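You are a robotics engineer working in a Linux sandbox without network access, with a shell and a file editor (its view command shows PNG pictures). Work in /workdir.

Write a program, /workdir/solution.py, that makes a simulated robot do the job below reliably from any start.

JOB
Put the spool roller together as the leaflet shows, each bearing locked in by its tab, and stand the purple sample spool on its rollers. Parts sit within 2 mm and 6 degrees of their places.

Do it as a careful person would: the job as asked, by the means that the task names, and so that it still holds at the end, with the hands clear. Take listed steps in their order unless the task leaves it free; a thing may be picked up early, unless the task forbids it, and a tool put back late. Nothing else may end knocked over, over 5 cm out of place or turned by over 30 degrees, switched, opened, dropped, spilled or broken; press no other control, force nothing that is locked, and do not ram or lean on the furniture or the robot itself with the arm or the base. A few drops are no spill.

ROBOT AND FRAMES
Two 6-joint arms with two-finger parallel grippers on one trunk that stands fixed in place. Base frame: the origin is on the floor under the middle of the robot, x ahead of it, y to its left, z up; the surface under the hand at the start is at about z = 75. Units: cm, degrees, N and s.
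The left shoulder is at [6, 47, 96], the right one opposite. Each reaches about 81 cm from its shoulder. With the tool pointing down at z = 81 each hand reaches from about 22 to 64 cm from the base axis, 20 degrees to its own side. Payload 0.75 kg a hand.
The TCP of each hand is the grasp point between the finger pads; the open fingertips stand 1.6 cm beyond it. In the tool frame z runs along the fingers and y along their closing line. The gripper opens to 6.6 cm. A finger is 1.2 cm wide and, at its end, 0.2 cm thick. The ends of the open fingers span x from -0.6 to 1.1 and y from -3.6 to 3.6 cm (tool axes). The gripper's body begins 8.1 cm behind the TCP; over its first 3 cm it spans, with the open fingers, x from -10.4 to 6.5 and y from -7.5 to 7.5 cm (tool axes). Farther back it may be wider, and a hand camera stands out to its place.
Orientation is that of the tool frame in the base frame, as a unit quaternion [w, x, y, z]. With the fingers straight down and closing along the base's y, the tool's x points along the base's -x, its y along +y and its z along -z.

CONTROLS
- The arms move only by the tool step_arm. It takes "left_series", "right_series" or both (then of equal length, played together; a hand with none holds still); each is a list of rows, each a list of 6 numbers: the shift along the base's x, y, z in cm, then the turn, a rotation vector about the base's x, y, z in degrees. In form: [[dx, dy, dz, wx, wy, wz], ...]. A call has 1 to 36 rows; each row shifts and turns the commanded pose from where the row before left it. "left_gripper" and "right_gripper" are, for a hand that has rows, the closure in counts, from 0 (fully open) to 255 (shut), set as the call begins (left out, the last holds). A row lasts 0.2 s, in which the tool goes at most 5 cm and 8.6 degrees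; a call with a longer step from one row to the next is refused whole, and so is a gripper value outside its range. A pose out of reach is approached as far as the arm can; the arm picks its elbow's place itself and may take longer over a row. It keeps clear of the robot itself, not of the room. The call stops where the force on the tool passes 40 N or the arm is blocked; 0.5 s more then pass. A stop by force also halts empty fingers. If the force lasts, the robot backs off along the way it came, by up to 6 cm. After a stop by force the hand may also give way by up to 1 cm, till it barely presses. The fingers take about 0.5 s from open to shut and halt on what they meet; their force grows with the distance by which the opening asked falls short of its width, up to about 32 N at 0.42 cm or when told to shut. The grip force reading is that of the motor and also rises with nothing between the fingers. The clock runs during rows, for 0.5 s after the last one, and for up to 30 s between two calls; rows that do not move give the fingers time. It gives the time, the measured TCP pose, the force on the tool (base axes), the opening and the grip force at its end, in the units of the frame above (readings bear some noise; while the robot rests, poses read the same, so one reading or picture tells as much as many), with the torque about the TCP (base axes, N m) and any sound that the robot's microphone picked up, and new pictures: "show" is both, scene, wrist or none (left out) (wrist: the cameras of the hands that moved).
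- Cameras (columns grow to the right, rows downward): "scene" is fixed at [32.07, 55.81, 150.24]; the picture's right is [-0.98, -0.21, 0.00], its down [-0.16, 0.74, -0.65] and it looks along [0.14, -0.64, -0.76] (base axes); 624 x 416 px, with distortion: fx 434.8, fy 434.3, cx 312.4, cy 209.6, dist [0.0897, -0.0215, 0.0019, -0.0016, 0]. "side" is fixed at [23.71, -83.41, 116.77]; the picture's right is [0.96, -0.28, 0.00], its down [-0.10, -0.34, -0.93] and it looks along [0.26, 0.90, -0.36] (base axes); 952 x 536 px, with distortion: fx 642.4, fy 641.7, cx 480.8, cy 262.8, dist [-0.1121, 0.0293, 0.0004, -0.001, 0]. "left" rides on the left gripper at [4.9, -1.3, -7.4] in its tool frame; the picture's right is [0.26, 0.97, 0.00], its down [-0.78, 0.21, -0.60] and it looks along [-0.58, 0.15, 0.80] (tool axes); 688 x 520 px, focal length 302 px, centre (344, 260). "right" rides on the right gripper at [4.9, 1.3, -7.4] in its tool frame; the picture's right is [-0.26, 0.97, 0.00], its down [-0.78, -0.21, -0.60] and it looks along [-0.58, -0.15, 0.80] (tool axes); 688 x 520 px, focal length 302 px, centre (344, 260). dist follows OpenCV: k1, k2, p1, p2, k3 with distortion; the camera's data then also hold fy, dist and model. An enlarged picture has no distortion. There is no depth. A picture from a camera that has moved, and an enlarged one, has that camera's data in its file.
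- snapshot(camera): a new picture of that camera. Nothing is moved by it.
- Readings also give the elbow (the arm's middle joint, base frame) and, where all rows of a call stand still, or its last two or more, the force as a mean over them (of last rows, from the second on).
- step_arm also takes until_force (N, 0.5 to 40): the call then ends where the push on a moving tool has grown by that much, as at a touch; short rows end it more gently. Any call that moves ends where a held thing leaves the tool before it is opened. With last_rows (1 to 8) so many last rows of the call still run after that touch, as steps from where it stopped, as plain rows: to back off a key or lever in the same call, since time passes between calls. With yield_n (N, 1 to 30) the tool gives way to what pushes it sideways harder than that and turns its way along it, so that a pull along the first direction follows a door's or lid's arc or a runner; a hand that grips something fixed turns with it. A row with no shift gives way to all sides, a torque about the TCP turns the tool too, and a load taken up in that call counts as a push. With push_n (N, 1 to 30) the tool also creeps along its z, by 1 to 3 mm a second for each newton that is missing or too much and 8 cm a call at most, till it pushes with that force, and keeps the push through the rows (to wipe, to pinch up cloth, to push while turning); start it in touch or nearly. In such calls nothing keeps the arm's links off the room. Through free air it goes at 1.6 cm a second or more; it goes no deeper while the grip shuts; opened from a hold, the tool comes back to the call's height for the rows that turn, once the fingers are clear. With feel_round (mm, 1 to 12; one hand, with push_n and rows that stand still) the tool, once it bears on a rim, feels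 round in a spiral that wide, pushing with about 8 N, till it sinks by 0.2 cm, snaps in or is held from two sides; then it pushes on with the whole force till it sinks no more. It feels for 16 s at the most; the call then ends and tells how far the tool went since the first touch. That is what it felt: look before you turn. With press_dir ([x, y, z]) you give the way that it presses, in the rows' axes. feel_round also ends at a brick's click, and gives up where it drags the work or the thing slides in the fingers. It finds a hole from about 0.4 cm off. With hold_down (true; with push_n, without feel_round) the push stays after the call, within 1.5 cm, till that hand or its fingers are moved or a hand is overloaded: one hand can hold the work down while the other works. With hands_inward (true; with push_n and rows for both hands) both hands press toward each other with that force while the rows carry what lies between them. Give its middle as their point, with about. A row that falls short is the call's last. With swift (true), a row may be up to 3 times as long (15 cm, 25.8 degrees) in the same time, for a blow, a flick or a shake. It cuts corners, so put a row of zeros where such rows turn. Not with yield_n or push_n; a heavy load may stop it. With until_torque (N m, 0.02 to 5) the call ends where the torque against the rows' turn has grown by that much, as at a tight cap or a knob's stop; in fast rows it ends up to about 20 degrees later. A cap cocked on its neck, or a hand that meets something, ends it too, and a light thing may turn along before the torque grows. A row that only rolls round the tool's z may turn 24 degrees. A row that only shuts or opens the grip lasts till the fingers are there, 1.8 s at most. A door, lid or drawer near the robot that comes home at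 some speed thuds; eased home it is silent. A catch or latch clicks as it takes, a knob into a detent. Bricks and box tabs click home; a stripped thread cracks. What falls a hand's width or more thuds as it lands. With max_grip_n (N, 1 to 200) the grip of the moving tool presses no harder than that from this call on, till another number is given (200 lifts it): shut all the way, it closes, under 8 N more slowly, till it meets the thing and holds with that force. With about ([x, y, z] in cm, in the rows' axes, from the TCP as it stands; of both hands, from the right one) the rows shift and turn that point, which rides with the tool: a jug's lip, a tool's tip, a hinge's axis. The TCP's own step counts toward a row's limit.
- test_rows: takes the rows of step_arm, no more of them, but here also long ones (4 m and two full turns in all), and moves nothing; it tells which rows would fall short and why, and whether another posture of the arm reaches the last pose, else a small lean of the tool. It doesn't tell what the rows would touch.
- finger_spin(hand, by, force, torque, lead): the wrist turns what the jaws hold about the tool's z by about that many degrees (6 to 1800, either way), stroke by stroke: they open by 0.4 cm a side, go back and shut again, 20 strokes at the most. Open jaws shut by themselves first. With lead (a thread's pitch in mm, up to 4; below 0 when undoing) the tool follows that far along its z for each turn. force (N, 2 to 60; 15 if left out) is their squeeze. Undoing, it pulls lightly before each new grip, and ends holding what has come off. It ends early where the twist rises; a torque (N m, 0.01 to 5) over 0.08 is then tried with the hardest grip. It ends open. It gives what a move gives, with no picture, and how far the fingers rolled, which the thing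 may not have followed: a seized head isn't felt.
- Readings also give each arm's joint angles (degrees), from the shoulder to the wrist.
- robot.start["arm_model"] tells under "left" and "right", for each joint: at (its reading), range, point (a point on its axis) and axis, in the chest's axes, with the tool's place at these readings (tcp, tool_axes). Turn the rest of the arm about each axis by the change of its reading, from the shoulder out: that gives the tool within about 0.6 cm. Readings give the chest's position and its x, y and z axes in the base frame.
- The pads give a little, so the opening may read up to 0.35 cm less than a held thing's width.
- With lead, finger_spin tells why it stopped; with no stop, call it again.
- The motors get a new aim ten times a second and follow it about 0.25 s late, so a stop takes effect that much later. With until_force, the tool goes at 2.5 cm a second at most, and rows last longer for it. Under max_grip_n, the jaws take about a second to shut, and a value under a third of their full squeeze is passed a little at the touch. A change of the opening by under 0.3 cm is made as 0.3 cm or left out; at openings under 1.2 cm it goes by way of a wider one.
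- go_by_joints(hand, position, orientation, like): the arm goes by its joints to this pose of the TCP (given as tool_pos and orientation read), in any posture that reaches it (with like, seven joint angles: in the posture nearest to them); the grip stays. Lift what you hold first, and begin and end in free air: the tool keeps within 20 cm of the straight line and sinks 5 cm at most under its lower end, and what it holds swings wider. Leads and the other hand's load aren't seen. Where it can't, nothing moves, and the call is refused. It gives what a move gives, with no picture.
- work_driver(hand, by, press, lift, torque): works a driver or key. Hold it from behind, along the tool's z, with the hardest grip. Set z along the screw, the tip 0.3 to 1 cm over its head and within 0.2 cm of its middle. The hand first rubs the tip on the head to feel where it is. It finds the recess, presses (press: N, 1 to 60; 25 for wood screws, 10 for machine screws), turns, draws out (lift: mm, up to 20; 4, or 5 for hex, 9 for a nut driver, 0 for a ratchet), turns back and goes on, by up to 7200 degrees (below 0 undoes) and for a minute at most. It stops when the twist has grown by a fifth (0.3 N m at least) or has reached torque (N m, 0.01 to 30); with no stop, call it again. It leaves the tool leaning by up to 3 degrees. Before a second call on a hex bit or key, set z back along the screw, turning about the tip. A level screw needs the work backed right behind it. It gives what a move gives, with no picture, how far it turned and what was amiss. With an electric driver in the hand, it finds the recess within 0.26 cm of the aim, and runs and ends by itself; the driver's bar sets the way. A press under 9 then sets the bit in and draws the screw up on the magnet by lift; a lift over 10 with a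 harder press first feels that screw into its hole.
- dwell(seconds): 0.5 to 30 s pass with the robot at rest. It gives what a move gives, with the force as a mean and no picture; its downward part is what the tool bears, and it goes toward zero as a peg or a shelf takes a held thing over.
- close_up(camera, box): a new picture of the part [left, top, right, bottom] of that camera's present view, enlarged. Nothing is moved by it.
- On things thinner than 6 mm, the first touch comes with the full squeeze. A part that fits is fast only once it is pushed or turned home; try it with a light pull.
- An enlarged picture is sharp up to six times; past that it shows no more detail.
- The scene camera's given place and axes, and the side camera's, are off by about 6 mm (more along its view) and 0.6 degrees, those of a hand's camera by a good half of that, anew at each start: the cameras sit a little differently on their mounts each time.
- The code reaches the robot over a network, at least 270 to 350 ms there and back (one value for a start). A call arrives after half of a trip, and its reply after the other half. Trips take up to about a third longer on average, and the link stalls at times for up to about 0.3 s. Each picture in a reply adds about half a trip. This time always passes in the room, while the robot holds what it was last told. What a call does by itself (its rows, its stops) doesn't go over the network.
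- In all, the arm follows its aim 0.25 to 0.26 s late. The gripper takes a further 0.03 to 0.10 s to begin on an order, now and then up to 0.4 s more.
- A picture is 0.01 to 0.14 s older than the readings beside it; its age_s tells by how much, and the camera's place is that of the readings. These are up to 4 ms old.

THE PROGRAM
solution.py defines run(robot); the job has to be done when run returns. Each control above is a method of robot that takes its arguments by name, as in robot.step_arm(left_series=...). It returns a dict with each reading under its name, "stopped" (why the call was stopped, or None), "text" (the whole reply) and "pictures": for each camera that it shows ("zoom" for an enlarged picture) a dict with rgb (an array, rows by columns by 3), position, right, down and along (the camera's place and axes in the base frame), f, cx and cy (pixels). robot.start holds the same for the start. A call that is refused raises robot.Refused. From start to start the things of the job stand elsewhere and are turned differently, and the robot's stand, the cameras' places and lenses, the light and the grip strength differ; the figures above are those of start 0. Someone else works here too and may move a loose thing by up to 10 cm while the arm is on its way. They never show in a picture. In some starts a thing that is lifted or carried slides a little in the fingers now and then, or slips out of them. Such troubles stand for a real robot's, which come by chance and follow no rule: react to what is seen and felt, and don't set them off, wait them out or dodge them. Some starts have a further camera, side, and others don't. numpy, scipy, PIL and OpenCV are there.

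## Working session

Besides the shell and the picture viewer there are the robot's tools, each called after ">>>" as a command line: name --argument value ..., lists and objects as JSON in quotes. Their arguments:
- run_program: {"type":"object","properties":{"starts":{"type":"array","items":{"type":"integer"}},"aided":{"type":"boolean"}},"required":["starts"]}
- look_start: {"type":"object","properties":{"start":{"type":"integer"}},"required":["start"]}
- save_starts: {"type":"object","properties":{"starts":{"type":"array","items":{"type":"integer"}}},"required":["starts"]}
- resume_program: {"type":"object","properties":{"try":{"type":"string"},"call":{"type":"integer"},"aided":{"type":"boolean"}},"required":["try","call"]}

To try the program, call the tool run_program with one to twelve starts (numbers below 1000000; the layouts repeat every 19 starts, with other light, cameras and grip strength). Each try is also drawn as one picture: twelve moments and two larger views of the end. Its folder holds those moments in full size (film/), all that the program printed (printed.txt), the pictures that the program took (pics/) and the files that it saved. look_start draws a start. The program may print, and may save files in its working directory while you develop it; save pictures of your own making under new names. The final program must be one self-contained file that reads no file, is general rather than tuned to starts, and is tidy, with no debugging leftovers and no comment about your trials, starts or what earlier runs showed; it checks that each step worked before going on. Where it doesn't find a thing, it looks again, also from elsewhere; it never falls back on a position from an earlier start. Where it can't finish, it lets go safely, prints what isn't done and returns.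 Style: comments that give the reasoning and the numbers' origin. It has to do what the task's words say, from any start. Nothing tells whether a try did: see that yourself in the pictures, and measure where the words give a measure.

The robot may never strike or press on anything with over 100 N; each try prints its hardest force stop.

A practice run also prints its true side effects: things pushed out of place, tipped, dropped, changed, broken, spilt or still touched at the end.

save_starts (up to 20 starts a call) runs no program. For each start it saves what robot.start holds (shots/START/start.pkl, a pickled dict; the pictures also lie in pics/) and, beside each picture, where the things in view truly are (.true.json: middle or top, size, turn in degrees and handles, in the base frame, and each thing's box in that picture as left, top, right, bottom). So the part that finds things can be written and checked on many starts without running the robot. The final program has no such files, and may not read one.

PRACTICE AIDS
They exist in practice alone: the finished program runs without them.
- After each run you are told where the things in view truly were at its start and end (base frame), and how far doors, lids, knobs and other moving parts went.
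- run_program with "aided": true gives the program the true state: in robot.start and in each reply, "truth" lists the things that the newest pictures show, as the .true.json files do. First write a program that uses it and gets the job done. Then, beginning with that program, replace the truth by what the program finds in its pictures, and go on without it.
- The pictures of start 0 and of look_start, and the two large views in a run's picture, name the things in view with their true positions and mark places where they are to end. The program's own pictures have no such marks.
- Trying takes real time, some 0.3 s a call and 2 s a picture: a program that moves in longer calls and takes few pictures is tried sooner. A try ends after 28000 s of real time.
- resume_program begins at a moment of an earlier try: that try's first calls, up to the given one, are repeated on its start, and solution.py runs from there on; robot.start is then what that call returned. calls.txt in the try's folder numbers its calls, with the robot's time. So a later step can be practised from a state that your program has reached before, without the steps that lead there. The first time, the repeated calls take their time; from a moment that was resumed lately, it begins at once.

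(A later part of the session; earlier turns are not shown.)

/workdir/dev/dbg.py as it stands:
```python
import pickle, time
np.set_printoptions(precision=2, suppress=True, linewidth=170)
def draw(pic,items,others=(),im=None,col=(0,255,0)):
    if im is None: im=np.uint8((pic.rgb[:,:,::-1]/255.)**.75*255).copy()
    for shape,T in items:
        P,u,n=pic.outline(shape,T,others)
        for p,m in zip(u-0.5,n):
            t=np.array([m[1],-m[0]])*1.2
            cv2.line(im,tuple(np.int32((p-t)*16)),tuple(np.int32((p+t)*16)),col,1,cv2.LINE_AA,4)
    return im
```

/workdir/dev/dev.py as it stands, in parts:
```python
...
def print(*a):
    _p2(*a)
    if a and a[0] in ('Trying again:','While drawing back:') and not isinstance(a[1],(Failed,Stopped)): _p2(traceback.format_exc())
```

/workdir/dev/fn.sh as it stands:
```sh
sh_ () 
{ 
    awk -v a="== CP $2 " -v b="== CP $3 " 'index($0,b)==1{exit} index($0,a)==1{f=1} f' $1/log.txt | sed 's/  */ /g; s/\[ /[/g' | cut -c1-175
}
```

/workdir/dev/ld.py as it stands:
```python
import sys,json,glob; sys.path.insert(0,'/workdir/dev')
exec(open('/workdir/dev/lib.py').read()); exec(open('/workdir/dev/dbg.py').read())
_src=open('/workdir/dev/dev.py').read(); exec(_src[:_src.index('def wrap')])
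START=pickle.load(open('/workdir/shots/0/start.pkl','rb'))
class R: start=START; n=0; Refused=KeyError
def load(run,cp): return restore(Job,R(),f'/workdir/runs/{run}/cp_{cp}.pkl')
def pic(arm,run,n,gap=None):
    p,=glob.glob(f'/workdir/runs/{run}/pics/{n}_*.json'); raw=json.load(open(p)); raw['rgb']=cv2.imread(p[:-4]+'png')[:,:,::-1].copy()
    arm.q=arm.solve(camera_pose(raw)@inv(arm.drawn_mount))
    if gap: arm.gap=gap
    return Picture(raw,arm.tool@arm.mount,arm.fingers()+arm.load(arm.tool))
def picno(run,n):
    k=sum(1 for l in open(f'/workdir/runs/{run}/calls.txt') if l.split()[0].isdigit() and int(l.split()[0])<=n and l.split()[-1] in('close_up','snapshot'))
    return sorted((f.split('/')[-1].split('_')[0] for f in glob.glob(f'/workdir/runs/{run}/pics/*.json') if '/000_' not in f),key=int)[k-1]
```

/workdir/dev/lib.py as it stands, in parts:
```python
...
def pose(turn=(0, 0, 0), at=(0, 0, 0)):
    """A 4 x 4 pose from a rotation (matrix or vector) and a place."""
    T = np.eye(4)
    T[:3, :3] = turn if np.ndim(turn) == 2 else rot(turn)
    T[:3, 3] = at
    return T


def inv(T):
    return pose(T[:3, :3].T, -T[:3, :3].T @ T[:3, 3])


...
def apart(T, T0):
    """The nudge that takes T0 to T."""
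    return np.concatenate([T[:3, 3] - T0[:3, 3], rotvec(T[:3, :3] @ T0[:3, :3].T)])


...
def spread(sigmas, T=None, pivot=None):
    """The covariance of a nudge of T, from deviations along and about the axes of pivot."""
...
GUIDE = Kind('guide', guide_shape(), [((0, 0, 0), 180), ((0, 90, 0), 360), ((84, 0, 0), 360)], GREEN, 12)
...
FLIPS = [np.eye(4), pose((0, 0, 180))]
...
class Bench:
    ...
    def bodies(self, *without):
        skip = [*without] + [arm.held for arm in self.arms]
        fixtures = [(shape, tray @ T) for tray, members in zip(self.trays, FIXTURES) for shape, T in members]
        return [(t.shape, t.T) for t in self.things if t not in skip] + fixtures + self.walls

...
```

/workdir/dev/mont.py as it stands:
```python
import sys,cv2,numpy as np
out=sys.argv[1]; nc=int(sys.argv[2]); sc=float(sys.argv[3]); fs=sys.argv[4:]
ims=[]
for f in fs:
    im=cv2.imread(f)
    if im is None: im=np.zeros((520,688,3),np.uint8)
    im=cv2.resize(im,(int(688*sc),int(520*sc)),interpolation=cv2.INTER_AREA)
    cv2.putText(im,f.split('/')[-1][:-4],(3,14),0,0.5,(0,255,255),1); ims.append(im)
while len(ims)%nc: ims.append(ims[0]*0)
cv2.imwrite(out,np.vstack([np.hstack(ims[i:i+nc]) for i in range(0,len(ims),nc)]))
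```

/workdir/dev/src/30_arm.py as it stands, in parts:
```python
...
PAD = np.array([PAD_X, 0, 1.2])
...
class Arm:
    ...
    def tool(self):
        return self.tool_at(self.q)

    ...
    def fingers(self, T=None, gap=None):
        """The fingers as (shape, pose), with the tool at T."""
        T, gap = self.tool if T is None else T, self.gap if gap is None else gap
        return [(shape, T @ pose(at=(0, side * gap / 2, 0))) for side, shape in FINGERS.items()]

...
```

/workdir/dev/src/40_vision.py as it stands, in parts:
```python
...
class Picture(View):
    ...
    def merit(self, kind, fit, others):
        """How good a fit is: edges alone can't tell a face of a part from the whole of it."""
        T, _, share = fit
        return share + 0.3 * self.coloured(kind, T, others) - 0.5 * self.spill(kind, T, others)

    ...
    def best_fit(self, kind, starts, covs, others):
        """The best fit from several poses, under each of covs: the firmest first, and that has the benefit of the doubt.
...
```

```bash
cd /workdir/runs; . ../dev/fn.sh; grep -n "== CP" 034_start117/log.txt | tail -12; sh_ 034_start117 663 900 | head -150
```

```text
286:== CP 486 build_in tab t 1105 cpu 112 pics 139
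311:== CP 525 build_in tab t 1188 cpu 115 pics 146
337:== CP 565 build_in tab t 1269 cpu 119 pics 153
363:== CP 608 build_in tab t 1349 cpu 123 pics 160
395:== CP 663 build_in guide t 1469 cpu 131 pics 172
463:== CP 765 build_in guide t 1683 cpu 138 pics 184
479:== CP 781 build_in guide t 1715 cpu 139 pics 186
496:== CP 821 build_in guide t 1848 cpu 152 pics 198
516:== CP 863 build_in guide t 1985 cpu 165 pics 211
530:== CP 893 build_in guide t 2099 cpu 176 pics 222
546:== CP 933 build_in guide t 2235 cpu 189 pics 234
579:== CP 973 build_in guide t 2373 cpu 201 pics 247
== CP 663 build_in guide t 1469 cpu 131 pics 172
 look guide True [31.51 29.71 77.71] [0.08 -0.04 0.01 0. -0.08 4.43] sp 0.00 sh 0.70 vw 0.86 col 0.97 p124_look_guide
 take 666 left guide cost 1.6 w 1.00 gap 1.90 lean 0 [31.51 29.71 77.71]
 last look 0.97 p125_lastlook
 shut 0.96
 took gap 0.96 miss [0. 0.01 -0.17 0.12 -0. 0. ]
 hold 677 False [0.13 -0.04 -0.5 -0.86 -1. -0.36] raw [0.13 -0.04 -0.5 -0.86 -1. -0.36] lean 1 sp 0.01 sh 0.70 vw 0.75 col 0.96 p126_hold
 hold 680 True [-0.02 0.01 -0.03 -0.71 -3.43 -2.86] raw [0.04 -0.01 -0.19 -0.73 -3.54 -2.87] lean 1 (np.float64(0.68), np.float64(0.96)) sp 0.00 sh 0.65 vw 0.70 col 0.83 p127_
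 assembly 682 left True [0.04 -0.14 -0.04 0.05 -0.05 0.22] z 74.99 whole 0.86 sp 0.18 sh 0.70 vw 0.20 col 0.94 p128_asm
 peck 683
 glide 685 [0.01 -0.06 1.31 -0.22 -0.26 -0.1 ] F [-2.8 7.5 2.4]
 glide 686 [0.04 -0.07 1.3 -0.23 -0.25 -0.02] F [-2.7 7. 11.4]
 press 687 [0.05 -0.07 1.3 -0.23 -0.25 -0.02] F [-0.1 -0.5 7.4]
 glide 689 [-0.02 0.05 1.54 -0.31 -0.16 0.14] F [-3. 8.4 7. ]
 glide 690 [0.06 -0.09 1.29 -0.46 -0.16 -0.11] F [-3.7 9.5 10.2]
 press 691 [0.07 -0.08 1.29 -0.46 -0.16 -0.03] F [0.9 -0.8 8.2]
 glide 693 [-0.03 -0.2 1.46 -0.53 -0.08 -0.1 ] F [-2. 4.6 2.6]
 glide 695 [0.02 0.08 1.25 -0.35 0.07 -0.12] F [-4.3 5.7 1.7]
 glide 696 [0.06 0.09 1.08 -0.32 -0.14 0.44] F [-1.4 4.3 6.6]
 press 697 [0.06 0.09 1.03 -0.32 -0.14 0.44] F [0.7 -1.4 3.6]
 glide 699 [-0.03 0.2 1.11 -0.21 0.08 0.12] F [0.1 -0.7 1.5]
 glide 700 [-0.01 0.17 0.99 -0.13 -0.01 -0.04] F [-2.5 5.8 4.6]
 press 701 [-0.04 0.33 0.83 0.19 -0.03 -0.04] F [0.9 -1.3 1.8]
 hold 703 True [-0.04 0.02 -0.06 -0.31 -1.15 -0.3 ] raw [-0. 0.01 -0.16 -0.32 -1.19 -0.3 ] lean 5 sp 0.00 sh 0.72 vw 0.74 col 0.78 p129_hold
 assembly 705 left True [-0.17 0.38 0. 0.2 0.04 -2.67] z 75.00 whole 0.87 sp 0.60 sh 0.90 vw 0.26 col 1.00 p130_asm
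 glide 708 [-0.02 -0.12 1.35 -0.21 0.13 0.05] F [-0.7 2.6 6.3]
 glide 709 [0. -0.16 1.34 -0.3 0.06 0.13] F [-2.1 5.4 13.4]
 press 710 [0.01 -0.16 1.34 -0.3 0.06 0.13] F [1.5 -1.5 11. ]
 glide 712 [-0.02 -0.02 1.33 -0.06 -0.03 0.05] F [-3. 5.5 5.2]
 glide 713 [0.04 -0.14 1.06 -0.54 0.16 0.27] F [-1.6 2.3 9.3]
 press 714 [0.03 -0.14 0.96 -0.46 0.09 0.35] F [1.3 -2.2 4.5]
 glide 716 [-0.02 -0.04 1.45 -0.22 -0.03 0.05] F [-3.1 3.8 5.8]
 glide 717 [-0. -0.09 1.44 -0.38 -0.02 0.05] F [-2.3 6.3 13.3]
 press 718 [-0.05 0.04 1.11 -0.05 0.13 0.04] F [0.5 -2.1 1.4]
 glide 720 [0.12 -0.02 1.52 -0.29 -0.12 -0.11] F [0.4 -1.4 11.4]
 glide 721 [0.18 -0.12 1.52 -0.62 -0.26 -0.11] F [-1.4 4.2 14.1]
 press 722 [0.18 -0.11 1.52 -0.71 -0.34 -0.12] F [-0.4 -2.4 9.7]
 hold 724 True [-0.29 0.03 -0.06 -0.22 -6.39 -0.13] raw [-0.25 0.02 -0.17 -0.22 -6.41 -0.14] lean 6 sp 0.00 sh 0.67 vw 0.74 col 0.86 p131_hold
 assembly 726 left True [-0.12 0.2 -0.01 -0.26 -0.06 -2. ] z 74.99 whole 0.90 sp 0.51 sh 1.00 vw 0.28 col 1.00 p132_asm
 glide 729 [0.19 0.09 1.59 -0.33 -0.29 0.02] F [-0.5 -0.3 6.2]
 glide 731 [-0.03 -0.03 1.39 -0.5 -0.1 0.16] F [0.9 -0.1 3.6]
 glide 732 [0.01 -0.11 1.33 -0.75 -0.35 0.01] F [-2.2 4.5 12.4]
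 press 733 [0.01 -0.11 1.33 -0.76 -0.34 0.09] F [0.5 -0.1 7.5]
 glide 735 [-0.03 0.01 1.34 -0.43 -0.16 0.32] F [0.1 -1.6 4.6]
 glide 736 [-0.01 -0.02 1.31 -0.67 -0.23 0.32] F [-1.3 5.9 13.4]
 press 737 [-0. -0.02 1.31 -0.75 -0.15 0.31] F [1.2 -2.1 7.9]
 glide 739 [-0.03 0.01 1.35 -0.32 0.02 -0.17] F [-1.5 4.7 5.6]
 glide 740 [-0.01 0.01 1.33 -0.18 -0.11 0.17] F [-2. 6.7 13.1]
 press 741 [-0.01 -0.01 1.23 -0.42 -0. 0.31] F [1.2 -4.6 5. ]
 glide 743 [-0.07 0.03 1.43 -0.33 -0.14 -0.16] F [-1.2 3.9 8.6]
 glide 745 [-0.13 -0.01 1.51 0.02 0.16 -0.24] F [-4.5 8.2 5.7]
 glide 746 [-0.01 -0.14 1.48 -0.49 -0.14 -0.15] F [-2.1 6.2 13. ]
 press 747 [-0.05 -0.02 1.29 -0.33 0.04 -0.01] F [1.1 -2.4 3.9]
 hold 749 True [-0.19 -0.01 -0.04 -0.02 -0.71 2.65] raw [-0.21 -0.01 -0. -0.02 -0.69 2.7 ] lean 12 sp 0.00 sh 0.74 vw 0.72 col 0.86 p133_hold
 assembly 751 left True [-0.08 0.23 0.01 0.08 0.11 -1.91] z 75.00 whole 0.91 sp 0.62 sh 0.96 vw 0.25 col 1.00 p134_asm
 glide 754 [0.33 0.13 1.58 -0.26 -0.24 0.17] F [-0.5 3.6 9.4]
 glide 756 [-0.11 0.16 1.53 -0.11 -0.06 0.23] F [-2.3 3.9 8.7]
 glide 757 [0.01 -0.08 0.59 -0.44 0.13 0.43] F [-0.8 -0.4 1.4]
 seat 757
 glide 758 [0.02 -0.17 0.53 -0.36 0.01 0.12] F [-4.2 8.7 8. ]
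 press 759 [0.03 -0.22 0.52 -0.36 -0.15 0.13] F [0.8 -2.5 10.4]
 press 760 [0.03 -0.21 0.52 -0.44 0.11 0.27] F [-1.9 -1.6 9.8]
 press 761 [0.01 -0.18 0.52 -0.43 0.07 -0.05] F [3.9 -1.7 11.3]
 press 762 [-0.02 -0.18 0.51 -0.35 0.15 -0.06] F [2.4 -6. 7.8]
 press 763 [-0.01 -0.19 0.52 -0.43 0.07 -0.05] F [0.2 1.4 8.9]
 press 764 [-0.01 -0.19 0.52 -0.43 0.07 -0.05] F [0.2 -2. 10.8]
Trying again: the guide does not go down
 recover 764 [(0.96, array([32.59, 5.96, 0.43, 0.27, 13.14, 11.34]))]
== CP 765 build_in guide t 1683 cpu 138 pics 184
 hold 767 True [-0.17 -0.02 -0.07 -0.38 -0.61 2.26] raw [-0.16 -0.02 -0.1 -0.4 -0.6 2.3 ] lean 13 sp 0.04 sh 0.74 vw 0.64 col 0.79 p135_hold
 assembly 769 left True [-0.08 0.17 -0. -0.02 -0.01 -1.1 ] z 74.99 whole 0.95 sp 0.85 sh 0.95 vw 0.25 col 1.00 p136_asm
 peck 770
 glide 772 [0.01 -0.06 1.1 -0.26 -0.08 -0.02] F [2.2 -1.1 1.9]
 glide 773 [0.04 -0.05 0.56 -0.1 -0.25 -0.18] F [-1.9 2.8 4.3]
 seat 773
 glide 774 [0.07 -0.11 0.54 -0.35 -0.14 0.13] F [-3.5 8.4 9.2]
 press 775 [0.08 -0.1 0.55 -0.34 -0.14 0.13] F [1. -1. 9.6]
 press 776 [0.08 -0.11 0.56 -0.59 -0.05 0.28] F [-1.2 -3.8 11.4]
 press 777 [0.07 -0.09 0.53 -0.43 -0.36 0.31] F [3.3 -2.5 7.8]
 press 778 [0.06 -0.09 0.54 -0.42 -0.24 -0.03] F [0.1 -5.5 8.5]
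 press 779 [0.06 -0.09 0.53 -0.35 -0.3 0.14] F [1.1 1.9 8.3]
 press 780 [0.06 -0.1 0.53 -0.35 -0.3 0.14] F [0.9 -3. 9.5]
Trying again: the guide does not go down
 recover 780 [(0.96, array([32.37, 6. , 0.47, 0.61, 13.77, 10. ]))]
== CP 781 build_in guide t 1715 cpu 139 pics 186
 hold 783 True [-0.14 0.05 0.08 -0.92 -1.79 1.61] raw [-0.24 0.07 0.3 -0.91 -1.82 1.64] lean 13 sp 0.00 sh 0.71 vw 0.62 col 0.90 p137_hold
 assembly 785 left False [0. 0. 0. 0. 0. 0.] z 74.99 whole 0.71 sp 0.00 sh 0.37 vw 0.40 col 0.40 p138_asm
 assembly 788 right False [0. 0. 0. 0. 0. 0.] z 74.99 whole 0.37 sp 0.00 sh 0.31 vw 0.75 col 0.00 p139_asm
 assembly 791 left False [0. 0. 0. 0. 0. 0.] z 74.99 whole 0.31 sp 0.06 sh 0.34 vw 0.94 col 0.42 p140_asm
 assembly 794 right False [0. 0. 0. 0. 0. 0.] z 74.99 whole 0.34 sp 0.00 sh 0.30 vw 0.84 col 0.00 p141_asm
 SOUND 795 ['heard: thud']
 assembly 797 left False [0. 0. 0. 0. 0. 0.] z 74.99 whole 0.30 sp 0.00 sh 0.39 vw 0.22 col 0.00 p142_asm
 assembly 800 right False [0. 0. 0. 0. 0. 0.] z 74.99 whole 0.39 sp 0.00 sh 0.17 vw 0.37 col 0.00 p143_asm
 assembly 803 left False [0. 0. 0. 0. 0. 0.] z 74.99 whole 0.17 sp 0.00 sh 0.39 vw 0.29 col 0.00 p144_asm
 assembly 806 right False [0. 0. 0. 0. 0. 0.] z 74.99 whole 0.39 sp 0.00 sh 0.27 vw 0.95 col 0.00 p145_asm
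 assembly 809 left False [0. 0. 0. 0. 0. 0.] z 74.99 whole 0.27 sp 0.00 sh 0.33 vw 0.17 col 0.00 p146_asm
Trying again: the base is not to be found
 recover 809 [(0.96, array([28.37, -5.67, -21.44, -9.95, 28.59, 37.43]))]
 put_down 809 guide [31.26 -21.95 75.4 ]
 hold 811 True [-0. 0.14 -0.06 -1.61 0.46 -1.32] raw [-0.07 0.14 -0.13 -1.63 -1.05 -1.26] lean 16 sp 0.00 sh 0.68 vw 0.71 col 0.93 p147_hold
 look guide True [38.41 23.78 77.69] [0.1 -0.06 -0.5 0.57 0.93 2.04] sp 0.00 sh 1.00 vw 1.00 col 1.00 p148_look_guide
== CP 821 build_in guide t 1848 cpu 152 pics 198
 take_aim 821 left q [25.84 8.23 121.06 18.95 41.85 109.23] slack [-0.29 -0.53 -0.26 0.36 -0.04 -0.2 ] sag [0.16 0.32 -1.23 -0.61 0.73 0.96]
 take_aim 822 right q [25.63 -23.05 117.81 4.64 83.46 27.12] slack [0.25 -0.79 0.71 -0.09 -0.34 0.93] sag [0.42 0.17 -0.33 -0.01 0.21 0.55]
 look guide True [38.45 23.78 77.68] [0.04 0. -0.01 0. -0.11 -0.04] sp 0.00 sh 0.91 vw 0.91 col 0.93 p149_look_guide
 take 826 left guide cost 2.2 w 1.00 gap 1.90 lean 15 [38.45 23.78 77.68]
 last look 0.87 p150_lastlook
 shut 0.96
 took gap 0.96 miss [-0. -0.03 0.04 0.03 -0. -0. ]
 hold 837 True [-0.01 0.25 0.04 -4.52 0.15 0.93] raw [-0.02 0.26 0.12 -4.55 0.43 0.92] lean 15 sp 0.00 sh 0.82 vw 0.58 col 0.93 p151_hold
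 assembly 839 left False [0. 0. 0. 0. 0. 0.] z 74.99 whole 0.82 sp 0.00 sh 0.12 vw 0.54 col 0.00 p152_asm
 assembly 842 right False [0. 0. 0. 0. 0. 0.] z 74.99 whole 0.12 sp 0.00 sh 0.31 vw 0.83 col 0.00 p153_asm
 assembly 845 left False [0. 0. 0. 0. 0. 0.] z 74.99 whole 0.31 sp 0.00 sh 0.43 vw 0.25 col 0.00 p154_asm
 assembly 848 right False [0. 0. 0. 0. 0. 0.] z 74.99 whole 0.43 sp 0.00 sh 0.24 vw 0.72 col 0.00 p155_asm
 assembly 851 left False [0. 0. 0. 0. 0. 0.] z 74.99 whole 0.24 sp 0.00 sh 0.35 vw 0.23 col 0.00 p156_asm
 assembly 854 right False [0. 0. 0. 0. 0. 0.] z 74.99 whole 0.35 sp 0.00 sh 0.19 vw 0.49 col 0.00 p157_asm
 assembly 857 left False [0. 0. 0. 0. 0. 0.] z 74.99 whole 0.19 sp 0.00 sh 0.28 vw 0.34 col 0.00 p158_asm
 assembly 860 right False [0. 0. 0. 0. 0. 0.] z 74.99 whole 0.28 sp 0.00 sh 0.26 vw 0.91 col 0.00 p159_asm
 assembly 863 left False [0. 0. 0. 0. 0. 0.] z 74.99 whole 0.26 sp 0.00 sh 0.35 vw 0.23 col 0.00 p160_asm
Trying again: the base is not to be found
 recover 863 [(0.96, array([26.85, -1.84, -15.21, -12.65, 14.73, 30.07]))]
== CP 863 build_in guide t 1985 cpu 165 pics 211
 hold 865 False [-0.23 0.01 0.61 0.84 -0.58 -1.62] raw [-0.23 0.01 0.61 0.84 -0.58 -1.62] lean 15 sp 0.00 sh 0.74 vw 0.53 col 0.77 p161_hold
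 hold 867 True [-0. 0. 0. 0.08 -0.04 -0.47] raw [-0.01 0. 0. 0.08 -0.24 -0.46] lean 16 sp 0.00 sh 0.89 vw 0.58 col 0.82 p162_hold
 assembly 869 left False [0. 0. 0. 0. 0. 0.] z 74.99 whole 0.89 sp 0.00 sh 0.14 vw 0.56 col 0.00 p163_asm
 assembly 872 right False [0. 0. 0. 0. 0. 0.] z 74.99 whole 0.14 sp 0.00 sh 0.30 vw 0.83 col 0.00 p164_asm
 assembly 875 left False [0. 0. 0. 0. 0. 0.] z 74.99 whole 0.30 sp 0.00 sh 0.42 vw 0.42 col 0.00 p165_asm
 assembly 878 right False [0. 0. 0. 0. 0. 0.] z 74.99 whole 0.42 sp 0.00 sh 0.30 vw 0.83 col 0.00 p166_asm
 assembly 881 left False [0. 0. 0. 0. 0. 0.] z 74.99 whole 0.30 sp 0.00 sh 0.55 vw 0.24 col 0.00 p167_asm
 assembly 884 right False [0. 0. 0. 0. 0. 0.] z 74.99 whole 0.55 sp 0.00 sh 0.31 vw 0.23 col 0.00 p168_asm
 assembly 887 left False [0. 0. 0. 0. 0. 0.] z 74.99 whole 0.31 sp 0.00 sh 0.37 vw 0.19 col 0.00 p169_asm
 assembly 890 right False [0. 0. 0. 0. 0. 0.] z 74.99 whole 0.37 sp 0.00 sh 0.31 vw 0.91 col 0.00 p170_asm
 assembly 893 left False [0. 0. 0. 0. 0. 0.] z 74.99 whole 0.31 sp 0.00 sh 0.35 vw 0.31 col 0.00 p171_asm
Trying again: the base is not to be found
 recover 893 [(0.93, array([27.03, -1.83, -15.2 , -12.52, 14.54, 29.85]))]
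== CP 893 build_in guide t 2099 cpu 176 pics 222
 hold 895 True [-0.03 0.01 -0.01 0.06 -0.3 -0.54] raw [-0.04 0.01 -0.01 0.06 -0.43 -0.54] lean 16 sp 0.00 sh 0.81 vw 0.60 col 0.80 p172_hold
 assembly 897 left False [0. 0. 0. 0. 0. 0.] z 74.99 whole 0.81 sp 0.00 sh 0.12 vw 0.55 col 0.00 p173_asm
 assembly 900 right False [0. 0. 0. 0. 0. 0.] z 74.99 whole 0.12 sp 0.00 sh 0.37 vw 0.82 col 0.00 p174_asm
 assembly 903 left False [0. 0. 0. 0. 0. 0.] z 74.99 whole 0.37 sp 0.00 sh 0.34 vw 0.42 col 0.00 p175_asm
 assembly 906 right False [0. 0. 0. 0. 0. 0.] z 74.99 whole 0.34 sp 0.00 sh 0.33 vw 0.82 col 0.00 p176_asm
 assembly 909 left False [0. 0. 0. 0. 0. 0.] z 74.99 whole 0.33 sp 0.00 sh 0.37 vw 0.21 col 0.00 p177_asm
 assembly 912 right False [0. 0. 0. 0. 0. 0.] z 74.99 whole 0.37 sp 0.00 sh 0.17 vw 0.50 col 0.00 p178_asm
 assembly 915 left False [0. 0. 0. 0. 0. 0.] z 74.99 whole 0.17 sp 0.00 sh 0.30 vw 0.34 col 0.00 p179_asm
 assembly 918 right False [0. 0. 0. 0. 0. 0.] z 74.99 whole 0.30 sp 0.00 sh 0.28 vw 0.89 col 0.00 p180_asm
 assembly 921 left False [0. 0. 0. 0. 0. 0.] z 74.99 whole 0.28 sp 0.00 sh 0.45 vw 0.23 col 0.00 p181_asm
Trying again: the base is not to be found
 recover 921 [(0.93, array([26.82, -1.92, -15.3 , -12.38, 14.63, 29.9 ]))]
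 put_down 921 guide [31.26 -21.95 75.4 ]
 hold 923 True [0.1 -0.02 0.12 0.16 1.16 0.15] raw [0.03 -0.01 0.27 0.17 1.09 0.14] lean 16 sp 0.00 sh 0.76 vw 0.53 col 0.77 p182_hold
```

```bash
cd /workdir/runs/034_start117; python3 ../../dev/mont.py /tmp/m.png 3 0.8 p124_look_guide.jpg p125_lastlook.jpg p126_hold.jpg p127_hold.jpg p135_hold.jpg p137_hold.jpg p138_asm.jpg p139_asm.jpg p140_asm.jpg; cat printed.txt | head; ls film | head -20
```

```text
00_0s.png
01_55s.png
02_118s.png
03_228s.png
04_355s.png
05_552s.png
06_799s.png
07_988s.png
08_1221s.png
09_1593s.png
10_1962s.png
11_2411s.png
```

View /tmp/m.png

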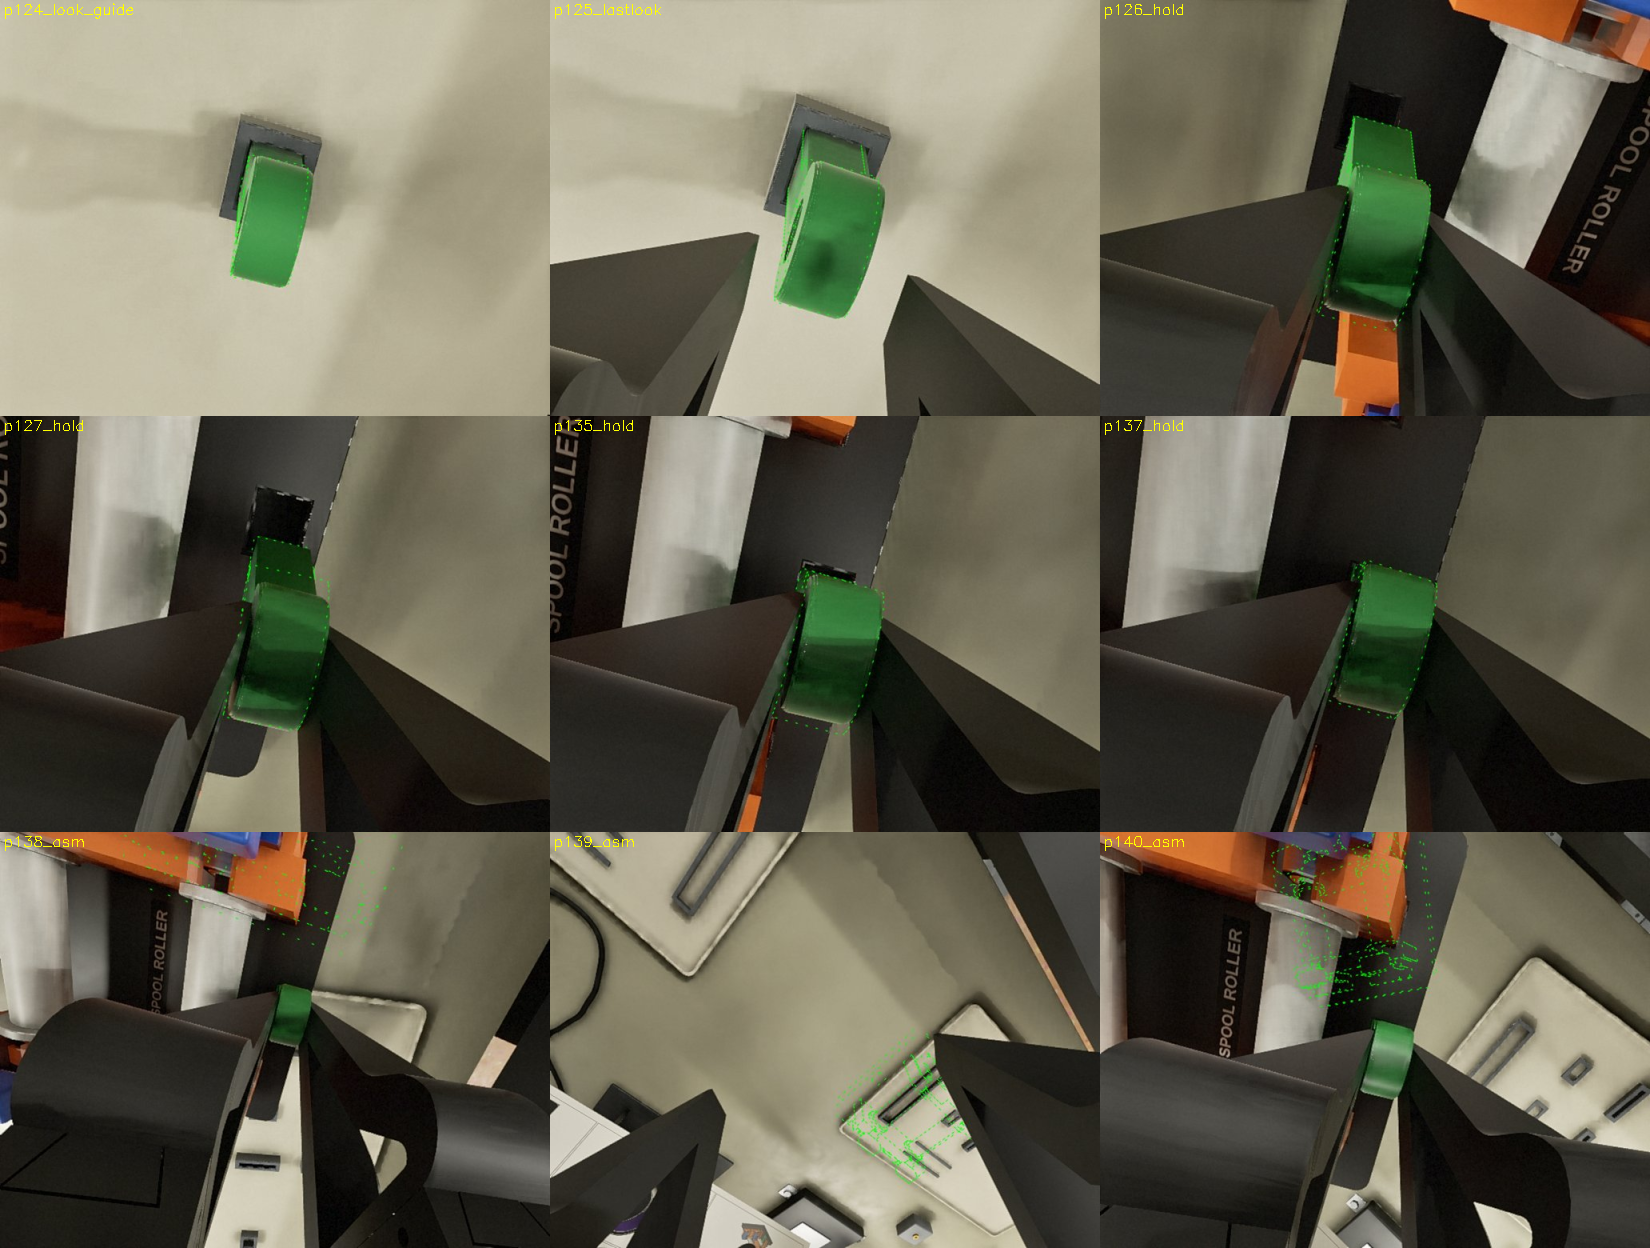

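```bash
cd /workdir/runs; . ../dev/fn.sh; grep -H "Trying again" 02[2-9]*/log.txt 03*/log.txt | sed 's/.*Trying again: //' | sort | uniq -c | sort -rn; echo; grep -c SHORT 034*/log.txt | tr '\n' ' '; echo; sh_ 034_start113 170 9999 | awk '/== CP/{n++} n<3' | head -70
```

```text
     16 the tab does not go in
     16 a bearing does not go home
     13 no grasp suits the base
     10 the tab does not find the face of the frame
     10 the roller does not go down
      8 the roller does not go in
      7 the bearing is no longer there
      7 it found no way there; nothing moved
      6 the base has been moved
      6 no grasp suits the tab
      5 the bearing does not sit right
      5 the base is not to be found
      5 not to be found: bearing
      4 the tab keeps sliding
      4 the tab does not go down
      4 the left arm is held back
      4 the frame is no longer there
      3 the fingers do not get round the base
      3 a bearing is not to be found
      2 the tab is not between its rails
      2 the tab does not sit right
      2 the right arm is held back
      2 the guide does not go in
      2 the guide does not go down
      2 the fingers do not get round the tab
      2 the bearing does not lie in its cradle
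      2 the base is no longer there
      2 stopped in row 9 (right hand): the held thing left the tool; the commanded pose is now the measured one
      1 the tab does not find the post
      1 the guide sits badly in the fingers
      1 the frame does not go down
      1 the fingers shut to the wrong width for the frame
      1 the bearing does not show between the fingers
      1 stopped in row 8 (right hand): the held thing left the tool; the commanded pose is now the measured one
      1 stopped in row 31 (right hand): the held thing left the tool; the commanded pose is now the measured one
      1 stopped in row 25 (left hand): the held thing left the tool; the commanded pose is now the measured one
      1 stopped in row 10 (left hand): the held thing left the tool; the commanded pose is now the measured one

034_start112/log.txt:0 034_start113/log.txt:0 034_start114/log.txt:0 034_start115/log.txt:0 034_start116/log.txt:0 034_start117/log.txt:0 034_start118/log.txt:0 034_start119/log.txt:0 034_start120/log.txt:0 034_start121/log.txt:0 034_start123/log.txt:0 034_start128/log.txt:0 
== CP 170 build_in frame t 402 cpu 73 pics 83
 look frame True [32.91 14.72 77.89] [-0.03 0.04 -0. 0.1 -0.08 0.04] sp 0.01 sh 0.94 vw 0.86 col 0.97 p042_look_frame
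 take 175 left frame cost 1.7 w 1.13 gap 2.33 lean 0 [32.91 14.72 77.89]
 last look 0.98 p043_lastlook
 shut 1.07
 took gap 1.07 miss [-0.06 0. -0.01 0. 0.17 0. ]
 hold 186 True [0. -0.08 0.01 0.82 0.09 -0.04] raw [0. -0.09 0.01 0.81 0.09 -0.04] lean 0 sp 0.00 sh 0.97 vw 0.76 col 0.96 p044_hold
 assembly 188 left True [0.03 0.01 -0. 0.08 0.07 -0.03] z 75.00 whole 0.98 sp 0.72 sh 0.98 vw 0.43 col 1.00 p045_asm
 peck 189
 glide 191 [-0.04 -0.07 0.85 0.03 -0.08 0.27] F [1.6 -1.4 0.5]
 glide 192 [0.01 -0.08 0.51 -0.2 -0.06 0.15] F [0.6 -2. 8.7]
 seat 192
 glide 193 [0.02 -0.16 0.52 -0.2 -0.06 0.04] F [-5.8 7.6 8.8]
 press 194 [0.02 -0.15 0.52 -0.09 -0.07 0.04] F [1.4 -1.2 11.1]
 press 195 [0.02 -0.14 0.51 0.03 -0.07 0.04] F [-5.4 3.2 7.5]
 press 196 [0.01 -0.13 0.52 0.03 -0.07 0.15] F [3.4 -0.8 10.7]
 press 197 [-0.05 -0.01 0.48 0.26 0.04 0.04] F [0.3 -2.6 11.7]
 press 198 [-0.05 -0.04 0.48 0.15 0.04 0.04] F [1.7 1. 10.6]
 press 199 [-0.04 -0.07 0.48 0.14 -0.07 0.04] F [1.2 -1.4 11.7]
Trying again: the frame does not go down
 recover 199 [(1.05, array([0.35, -10.53, -0.49, -1.01, 0.07, 5.88]))]
== CP 200 build_in frame t 468 cpu 78 pics 88
 hold 202 False [-0.01 0.03 0.51 -0.38 0.03 -0.05] raw [-0.01 0.03 0.51 -0.38 0.03 -0.05] lean 1 sp 0.00 sh 0.92 vw 0.73 col 0.98 p046_hold
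 hold 204 True [0.01 -0. 0. 0. 0.06 -0.01] raw [0.01 -0. -0. 0. 0.06 -0.01] lean 1 sp 0.00 sh 0.94 vw 0.73 col 0.98 p047_hold
 assembly 206 left True [-0.04 0.07 -0. 0.01 -0.02 0.07] z 75.00 whole 0.98 sp 0.70 sh 0.99 vw 0.43 col 0.95 p048_asm
 peck 207
 glide 209 [0.11 -0.06 1.01 -0.29 -0.07 0.03] F [0. -1. 0.1]
 glide 210 [0.11 -0.1 0.87 -0.29 -0.07 0.03] F [-0.3 0.6 11.6]
 press 211 [-0.12 0.09 0.41 0.3 0.38 -0.08] F [-1.7 1.1 1.1]
 seat 211
 glide 212 [-0.01 0.02 -0.03 -0.07 -0.06 0.12] F [0.5 -0.9 7.2]
 assembly 217 left True [-0.03 0.11 0. -0.03 -0.05 0.03] z 75.00 whole 0.92 sp 0.69 sh 1.00 vw 0.41 col 0.97 p049_asm
 sits 218 left frame True [0.01 -0.05 -0. 0.01 0.07 0.06] sp 0.10 sh 0.92 vw 0.86 col 0.97 p050_sits
```

```bash
cd /workdir/runs; for d in 02[58]* 034*; do awk -v d=$d '/== CP.*guide/{f=1} /== CP.*spool/{f=0} f&&/ hold /{h=h" "$0} f&&/seat/{s=1} f&&/glide|press/{n++; l=$0} END{gsub(/ +/," ",h); gsub(/ +/," ",l); split(h,a,"raw"); print d, n, substr(a[1],1,70), "|", substr(l,1,50)}' $d/log.txt; done
```

```text
025_start88 7  hold 708 True [-0.02 -0.04 -0.01 0.67 -0.26 -0.53]  |  glide 720 [ 0.07 0.21 -0.07 -0.02 0.14 0.01] F [-
025_start89 3  hold 801 True [-0.06 -0.03 -0.02 0.46 -0.59 0.12]  |  glide 808 [-0.01 0.02 -0.02 -0.17 -0.09 0.04] F [
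025_start90 6  hold 715 True [ 0. -0.09 0.01 0.92 -0.05 0.77]  |  glide 727 [-0.03 0.3 0.14 0.01 0.01 0.12] F [ 0.2
025_start91   | 
025_start92 4  hold 705 True [ 0.05 -0.01 0.01 0.18 0.05 -0.16]  |  glide 713 [-0.02 0.17 -0.03 0.07 -0.09 -0.18] F [
025_start93   | 
025_start94 3  hold 705 True [ 0.03 -0.06 0.03 0.87 -0.41 -0.3 ]  |  glide 712 [ 0.05 -0.15 0.03 -0.18 0.08 0.04] F [-
025_start95 4  hold 700 True [-0.04 -0.03 -0.04 0.48 -0.48 -0.22]  |  glide 708 [-0.17 0.38 -0.03 0.49 0.69 -0.33] F [-
025_start96 4  hold 664 True [ 0. -0.04 -0.02 0.82 -0.29 0.05]  |  glide 672 [ 0.07 -0.14 -0.06 0.27 0.14 0.27] F [ 
025_start97 6  hold 708 True [ 0.06 -0.06 0.02 1.02 0.3 -0.07]  |  glide 720 [-0.06 0.17 -0.07 0.18 -0.03 -0.13] F [
025_start98   | 
025_start99 9  hold 693 True [ 0.07 -0.03 0.05 0.47 0.39 -0.13]  |  press 706 [-0.01 -0.01 0.17 -0.81 0.69 0.43] F [ 
028_start100 3  hold 706 True [ 0.01 0.07 -0.01 -0.86 -0.08 -0.11]  |  glide 713 [-0.03 -0.08 0.02 -0.09 -0.13 0.04] F [
028_start101 6  hold 705 True [ 0.04 0.06 0.01 -0.8 0.21 -0.05]  |  glide 717 [-0.1 0.13 0.09 0.03 -0.1 -0.09] F [ 3.
028_start102 4  hold 787 True [ 0.01 0.03 0. -0.29 -0.03 -0.19]  |  glide 795 [-0.06 0.23 -0.08 0.29 0.28 -0.3 ] F [-
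028_start103 3  hold 675 True [-0.11 0.03 -0. -0.67 -0.88 -0.19]  |  glide 682 [ 0.09 0.03 0.03 0.13 -0.04 0.22] F [-4
028_start104 4  hold 817 True [ 0.11 0.01 0.09 -0.34 -0.54 0.73]  |  glide 826 [ 0.04 0.03 0.13 -0.02 -0.11 0.04] F [-
028_start105 6  hold 640 True [ 0.02 0.06 0.02 -0.91 0.15 -0.18]  |  glide 652 [-0.04 0.09 -0.06 -0.16 -0.02 -0.16] F 
028_start106 6  hold 620 True [-0.05 0.06 -0.03 -0.91 -0.7 0.02]  |  glide 631 [-0.03 0.04 0. 0.05 -0.01 -0.04] F [-0.
028_start107 5  hold 709 True [-0.06 -0.01 -0.04 0.15 -1.09 -0.3 ]  |  glide 719 [ 0.01 0.14 -0.03 0.2 -0.06 -0.01] F [-
028_start108 12  hold 736 True [-0.05 0.06 -0.02 -1.26 -0.55 -0.03]  |  glide 756 [-0.15 0.18 -0.03 -0. 0.13 0.09] F [-1.
028_start109   | 
028_start110 3  hold 801 True [ 0.08 0.03 0.03 -0.41 0.66 -0.06]  |  glide 808 [ 0.03 -0. -0.06 -0.07 0.21 0.08] F [-2
028_start111 4  hold 671 True [-0.05 -0.01 -0.02 0.25 -1.12 -0.28]  |  glide 679 [-0.15 0.41 -0.04 0.32 0.26 0.03] F [ 1
034_start112 3  hold 823 True [-0.09 0. -0.02 0.14 -1.44 0.48]  |  glide 830 [ 0.06 -0.13 0.03 -0.1 -0.27 0.23] F [-
034_start113 3  hold 675 True [-0.17 0.05 -0.09 -0.98 -0.55 -0.26]  |  glide 682 [ 0.05 0.06 -0.06 0.27 0.07 -0.06] F [-
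034_start114 4  hold 685 True [-0.07 0.03 -0.01 -0.7 -0.64 0.14]  |  glide 693 [-0.08 0.18 0. 0.04 0.13 0.06] F [ 2. -
034_start115 5  hold 624 True [-0.05 -0.02 -0.05 0.23 -0.84 -0.21]  |  glide 634 [ 0.05 -0.16 -0.05 0.09 0.07 -0.1 ] F [
034_start116 4  hold 697 True [ 0.01 0.06 -0.01 -0.97 0.39 -0.37]  |  glide 705 [-0.17 0.39 -0.04 0. 0.04 0.39] F [ 5.7
034_start117 58  hold 677 False [ 0.13 -0.04 -0.5 -0.86 -1. -0.36]  |  press 780 [ 0.06 -0.1 0.53 -0.35 -0.3 0.14] F [ 0
034_start118 3  hold 695 True [ 0.1 -0.03 0.03 0.61 0.27 -0.27]  |  glide 702 [ 0.02 -0.02 -0.06 -0.02 0.18 -0.04] F 
034_start119 3  hold 644 True [ 0.04 0.01 0. 0.06 -0.12 0.03]  |  glide 651 [-0.06 -0. 0.01 -0.19 0.02 -0.06] F [ 2
034_start120   | 
034_start121   | 
034_start123 4  hold 596 True [ 0.01 0.06 0. -0.9 -0.41 0.21]  |  glide 605 [ 0.07 -0.05 0.03 -0.14 -0.04 0.16] F [
034_start128 9  hold 687 True [ 0.04 0.04 0.03 -0.69 0.46 -0.2 ]  |  press 700 [ 0. 0.02 0.23 -0.19 0.8 0.44] F [-0.8 
```

```bash
cd /workdir/dev; cat thold.py | head -40; cat > t20.py <<'E'
from ld import *
run='034_start117'
b=load(run,765); arm=b.left
ims=[]
for n in (664,677,680):
    k=picno(run,n); print(n,k)
    f,=glob.glob(f'/workdir/runs/{run}/pics/{k}_*.png'); ims.append(cv2.imread(f))
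cv2.imwrite('/tmp/m.png',np.hstack([cv2.resize(np.uint8((i[60:460,200:500]/255.)**.6*255),None,fx=2,fy=2,interpolation=cv2.INTER_CUBIC) for i in ims]))
E
sed -n 660,682p ../runs/034_start117/calls.txt | cut -c1-80; python3 t20.py
```

```text
exec(open('/workdir/dev/ld.py').read())
import multiprocessing as mp
S=pickle.load(open('holds.pkl','rb'))
def setup(s):
    b=load(s['run'],s['cp']); arm=getattr(b,s['arm']); kind=KINDS[s['kind']]
    arm.held=b.loose(kind)[0] if b.loose(kind) else Thing(kind,np.eye(4)); arm.hold=s['hold']
    p=pic(arm,s['run'],picno(s['run'],s['n']),s['gap']); arm.picture=lambda *a: p
    return b,arm,p
def one(a):
    s,turn,dz=a; b,arm,p=setup(s)
    pads=pose(at=PAD); arm.hold=pose(at=(0,0,dz))@pads@pose((0,turn,0))@inv(pads)@s['hold']
    try: r=b.see_hold(arm)
    except Failed: return None
    d=apart(arm.hold,s['hold']); return d
if __name__=='__main__':
    kinds=sys.argv[1].split(','); cases=eval(sys.argv[2]); lim=float(sys.argv[3]) if len(sys.argv)>3 else 3
    with mp.Pool(2) as P:
      for turn,dz in cases:
        SS=[s for s in S if s['kind'] in kinds]
        R_=P.map(one,[(s,turn,dz) for s in SS])
        bad=[(s,d) for s,d in zip(SS,R_) if d is None or norm(d[3:]*([1,0,1] if s['kind'] in('bearing','spool') else 1))>lim or norm(d[:3])>.35]
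        D=np.array([d for d in R_ if d is not None])
        print('turn',turn,'dz',dz,'n',len(SS),'bad',len(bad),'median abs',np.median(np.abs(D),0))
        for s,d in bad[:14 if (turn,dz)==(0,0) else 4]: print('    ',s['run'],s['n'],s['kind'],'L %.0f'%angle(s['hold'][:3,2],-UP),'cam %.0f'%angle(s['hold'][:3,2],(4.55,0,-9)),'gap',s['gap'],d)
660 1466.7 s step_arm
661 1468.6 s step_arm
662 1469.0 s close_up
663 1470.7 s close_up
664 1477.8 s step_arm
665 1478.2 s close_up
666 1478.8 s close_up
667 1481.8 s step_arm
668 1484.5 s step_arm
669 1484.8 s close_up
670 1486.9 s step_arm
671 1488.7 s step_arm
672 1490.6 s step_arm
673 1493.1 s step_arm
674 1499.6 s step_arm
675 1507.9 s step_arm
676 1511.8 s step_arm
677 1512.3 s close_up
678 1520.7 s step_arm
679 1524.1 s step_arm
680 1524.5 s close_up
681 1528.0 s step_arm
682 1528.4 s close_up
664 723
677 738
680 741
```

View /tmp/m.png

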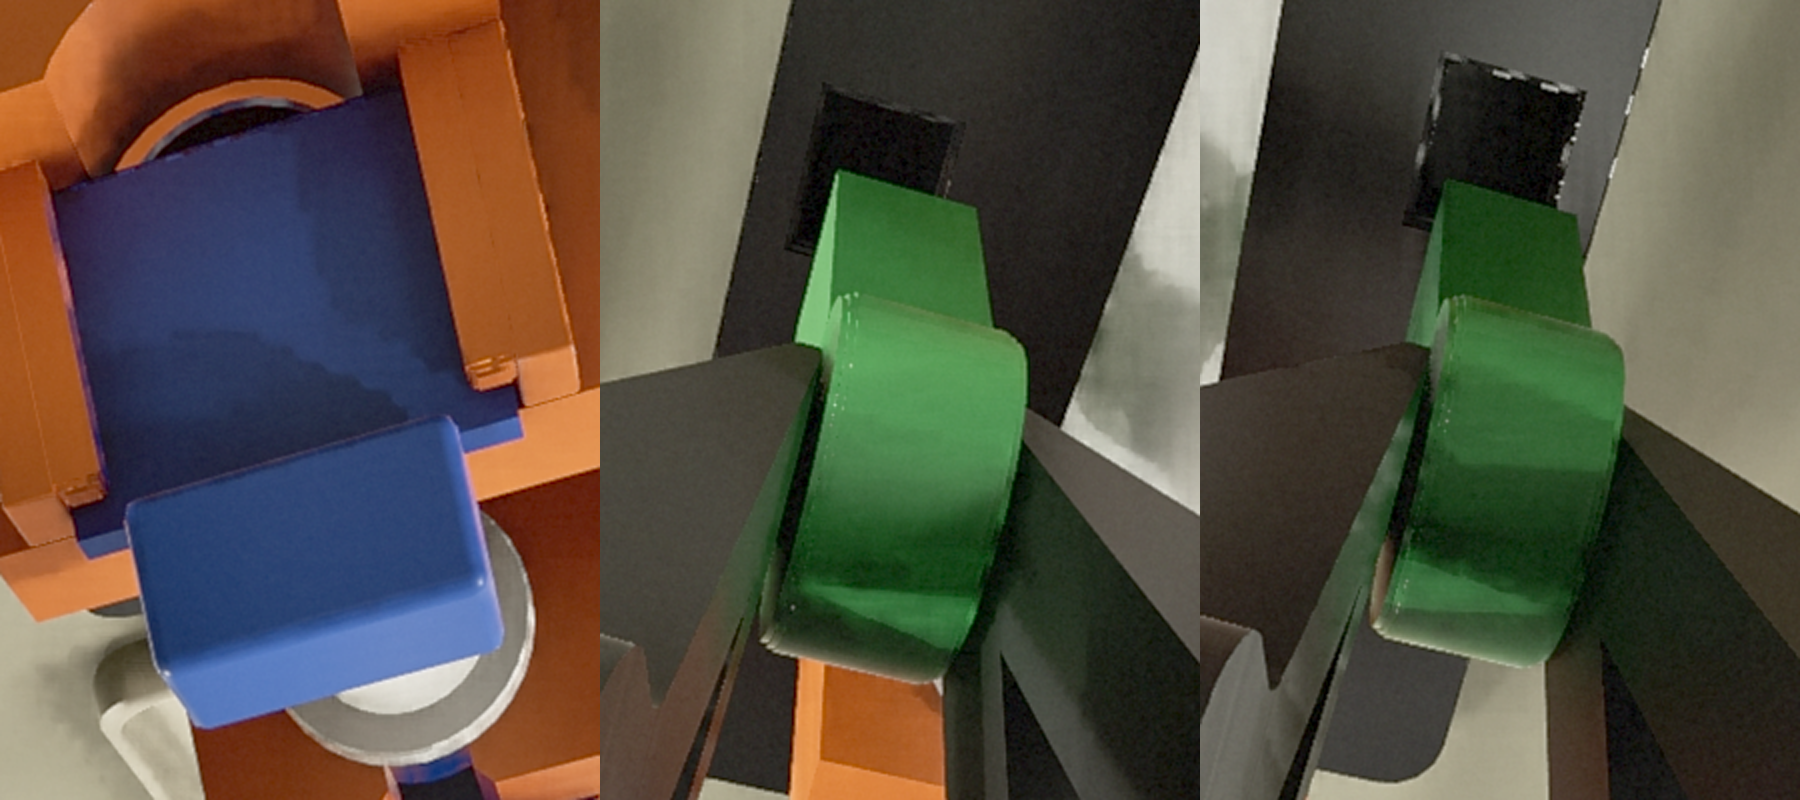

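```bash
cd /workdir/dev; cat > t20.py <<'E'
from ld import *
run='034_start117'
b=load(run,765); arm=b.left; arm.gap=0.96
print(arm.grasp.pose)
ims=[]
for n,flip in ((677,1),(680,0)):
  for flip in (0,1):
    arm.hold=inv(FLIPS[flip]@arm.grasp.pose@pose(at=(0,0,-0.17)))
    p=pic(arm,run,picno(run,n),0.96)
    T0,pads=arm.tool@arm.hold,arm.tool@pose(at=PAD); others=arm.fingers()+b.bodies()
    for sz in (0.2,0.05,0.02,0.005):
        fit=p.best_fit(GUIDE,[T0],[spread([0.2,0.04,sz,2,6,2],T0,pads)],others)
        print(n,flip,sz,apart(inv(arm.tool)@fit[0],arm.hold),'share %.2f merit %.2f'%(fit[2],p.merit(GUIDE,fit,others)))
        if flip==0 and sz in(0.2,0.005): ims.append(cv2.resize(draw(p,[(GUIDE.shape,fit[0])],others,col=(0,0,255))[100:440,220:460],None,fx=2,fy=2))
cv2.imwrite('/tmp/m.png',np.hstack(ims))
E
python3 t20.py
```

```text
[[-0.   -1.    0.    0.  ]
 [-1.    0.    0.    0.35]
 [ 0.    0.   -1.    4.75]
 [ 0.    0.    0.    1.  ]]
677 0 0.2 [ 0.14 -0.04 -0.8  -0.81 -0.84 -0.33] share 0.69 merit 0.96
677 0 0.05 [-0.01  0.01 -0.26 -0.06 -0.15  0.52] share 0.88 merit 1.15
677 0 0.02 [-0.1   0.01 -0.02 -0.09 -3.87  0.54] share 0.67 merit 0.94
677 0 0.005 [-0.1   0.01 -0.   -0.16 -3.93  0.85] share 0.61 merit 0.88
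677 1 0.2 [ 0.14 -0.04 -0.82 -0.84 -0.86 -0.32] share 0.70 merit 0.99
677 1 0.05 [-0.01  0.01 -0.26 -0.06 -0.16  0.48] share 0.89 merit 1.16
677 1 0.02 [-0.08  0.02 -0.03  0.44  0.21  1.23] share 0.67 merit 0.94
677 1 0.005 [-0.09  0.02 -0.    0.43  0.25  1.59] share 0.66 merit 0.93
680 0 0.2 [-0.02  0.   -0.26 -0.04 -0.28  0.24] share 0.87 merit 1.12
680 0 0.05 [-0.03  0.01 -0.21 -0.02 -0.14  0.39] share 0.85 merit 1.10
680 0 0.02 [-0.07  0.02 -0.06  0.02  0.44  1.5 ] share 0.68 merit 0.93
680 0 0.005 [-0.09  0.03 -0.    0.12  0.91  2.18] share 0.75 merit 1.00
680 1 0.2 [-0.02  0.01 -0.26 -0.03 -0.29  0.24] share 0.87 merit 1.13
680 1 0.05 [-0.03  0.01 -0.21 -0.02 -0.14  0.37] share 0.88 merit 1.14
680 1 0.02 [-0.08  0.03 -0.02  0.15  0.78  2.  ] share 0.68 merit 0.94
680 1 0.005 [-0.09  0.03 -0.    0.09  0.88  2.23] share 0.72 merit 0.98
```

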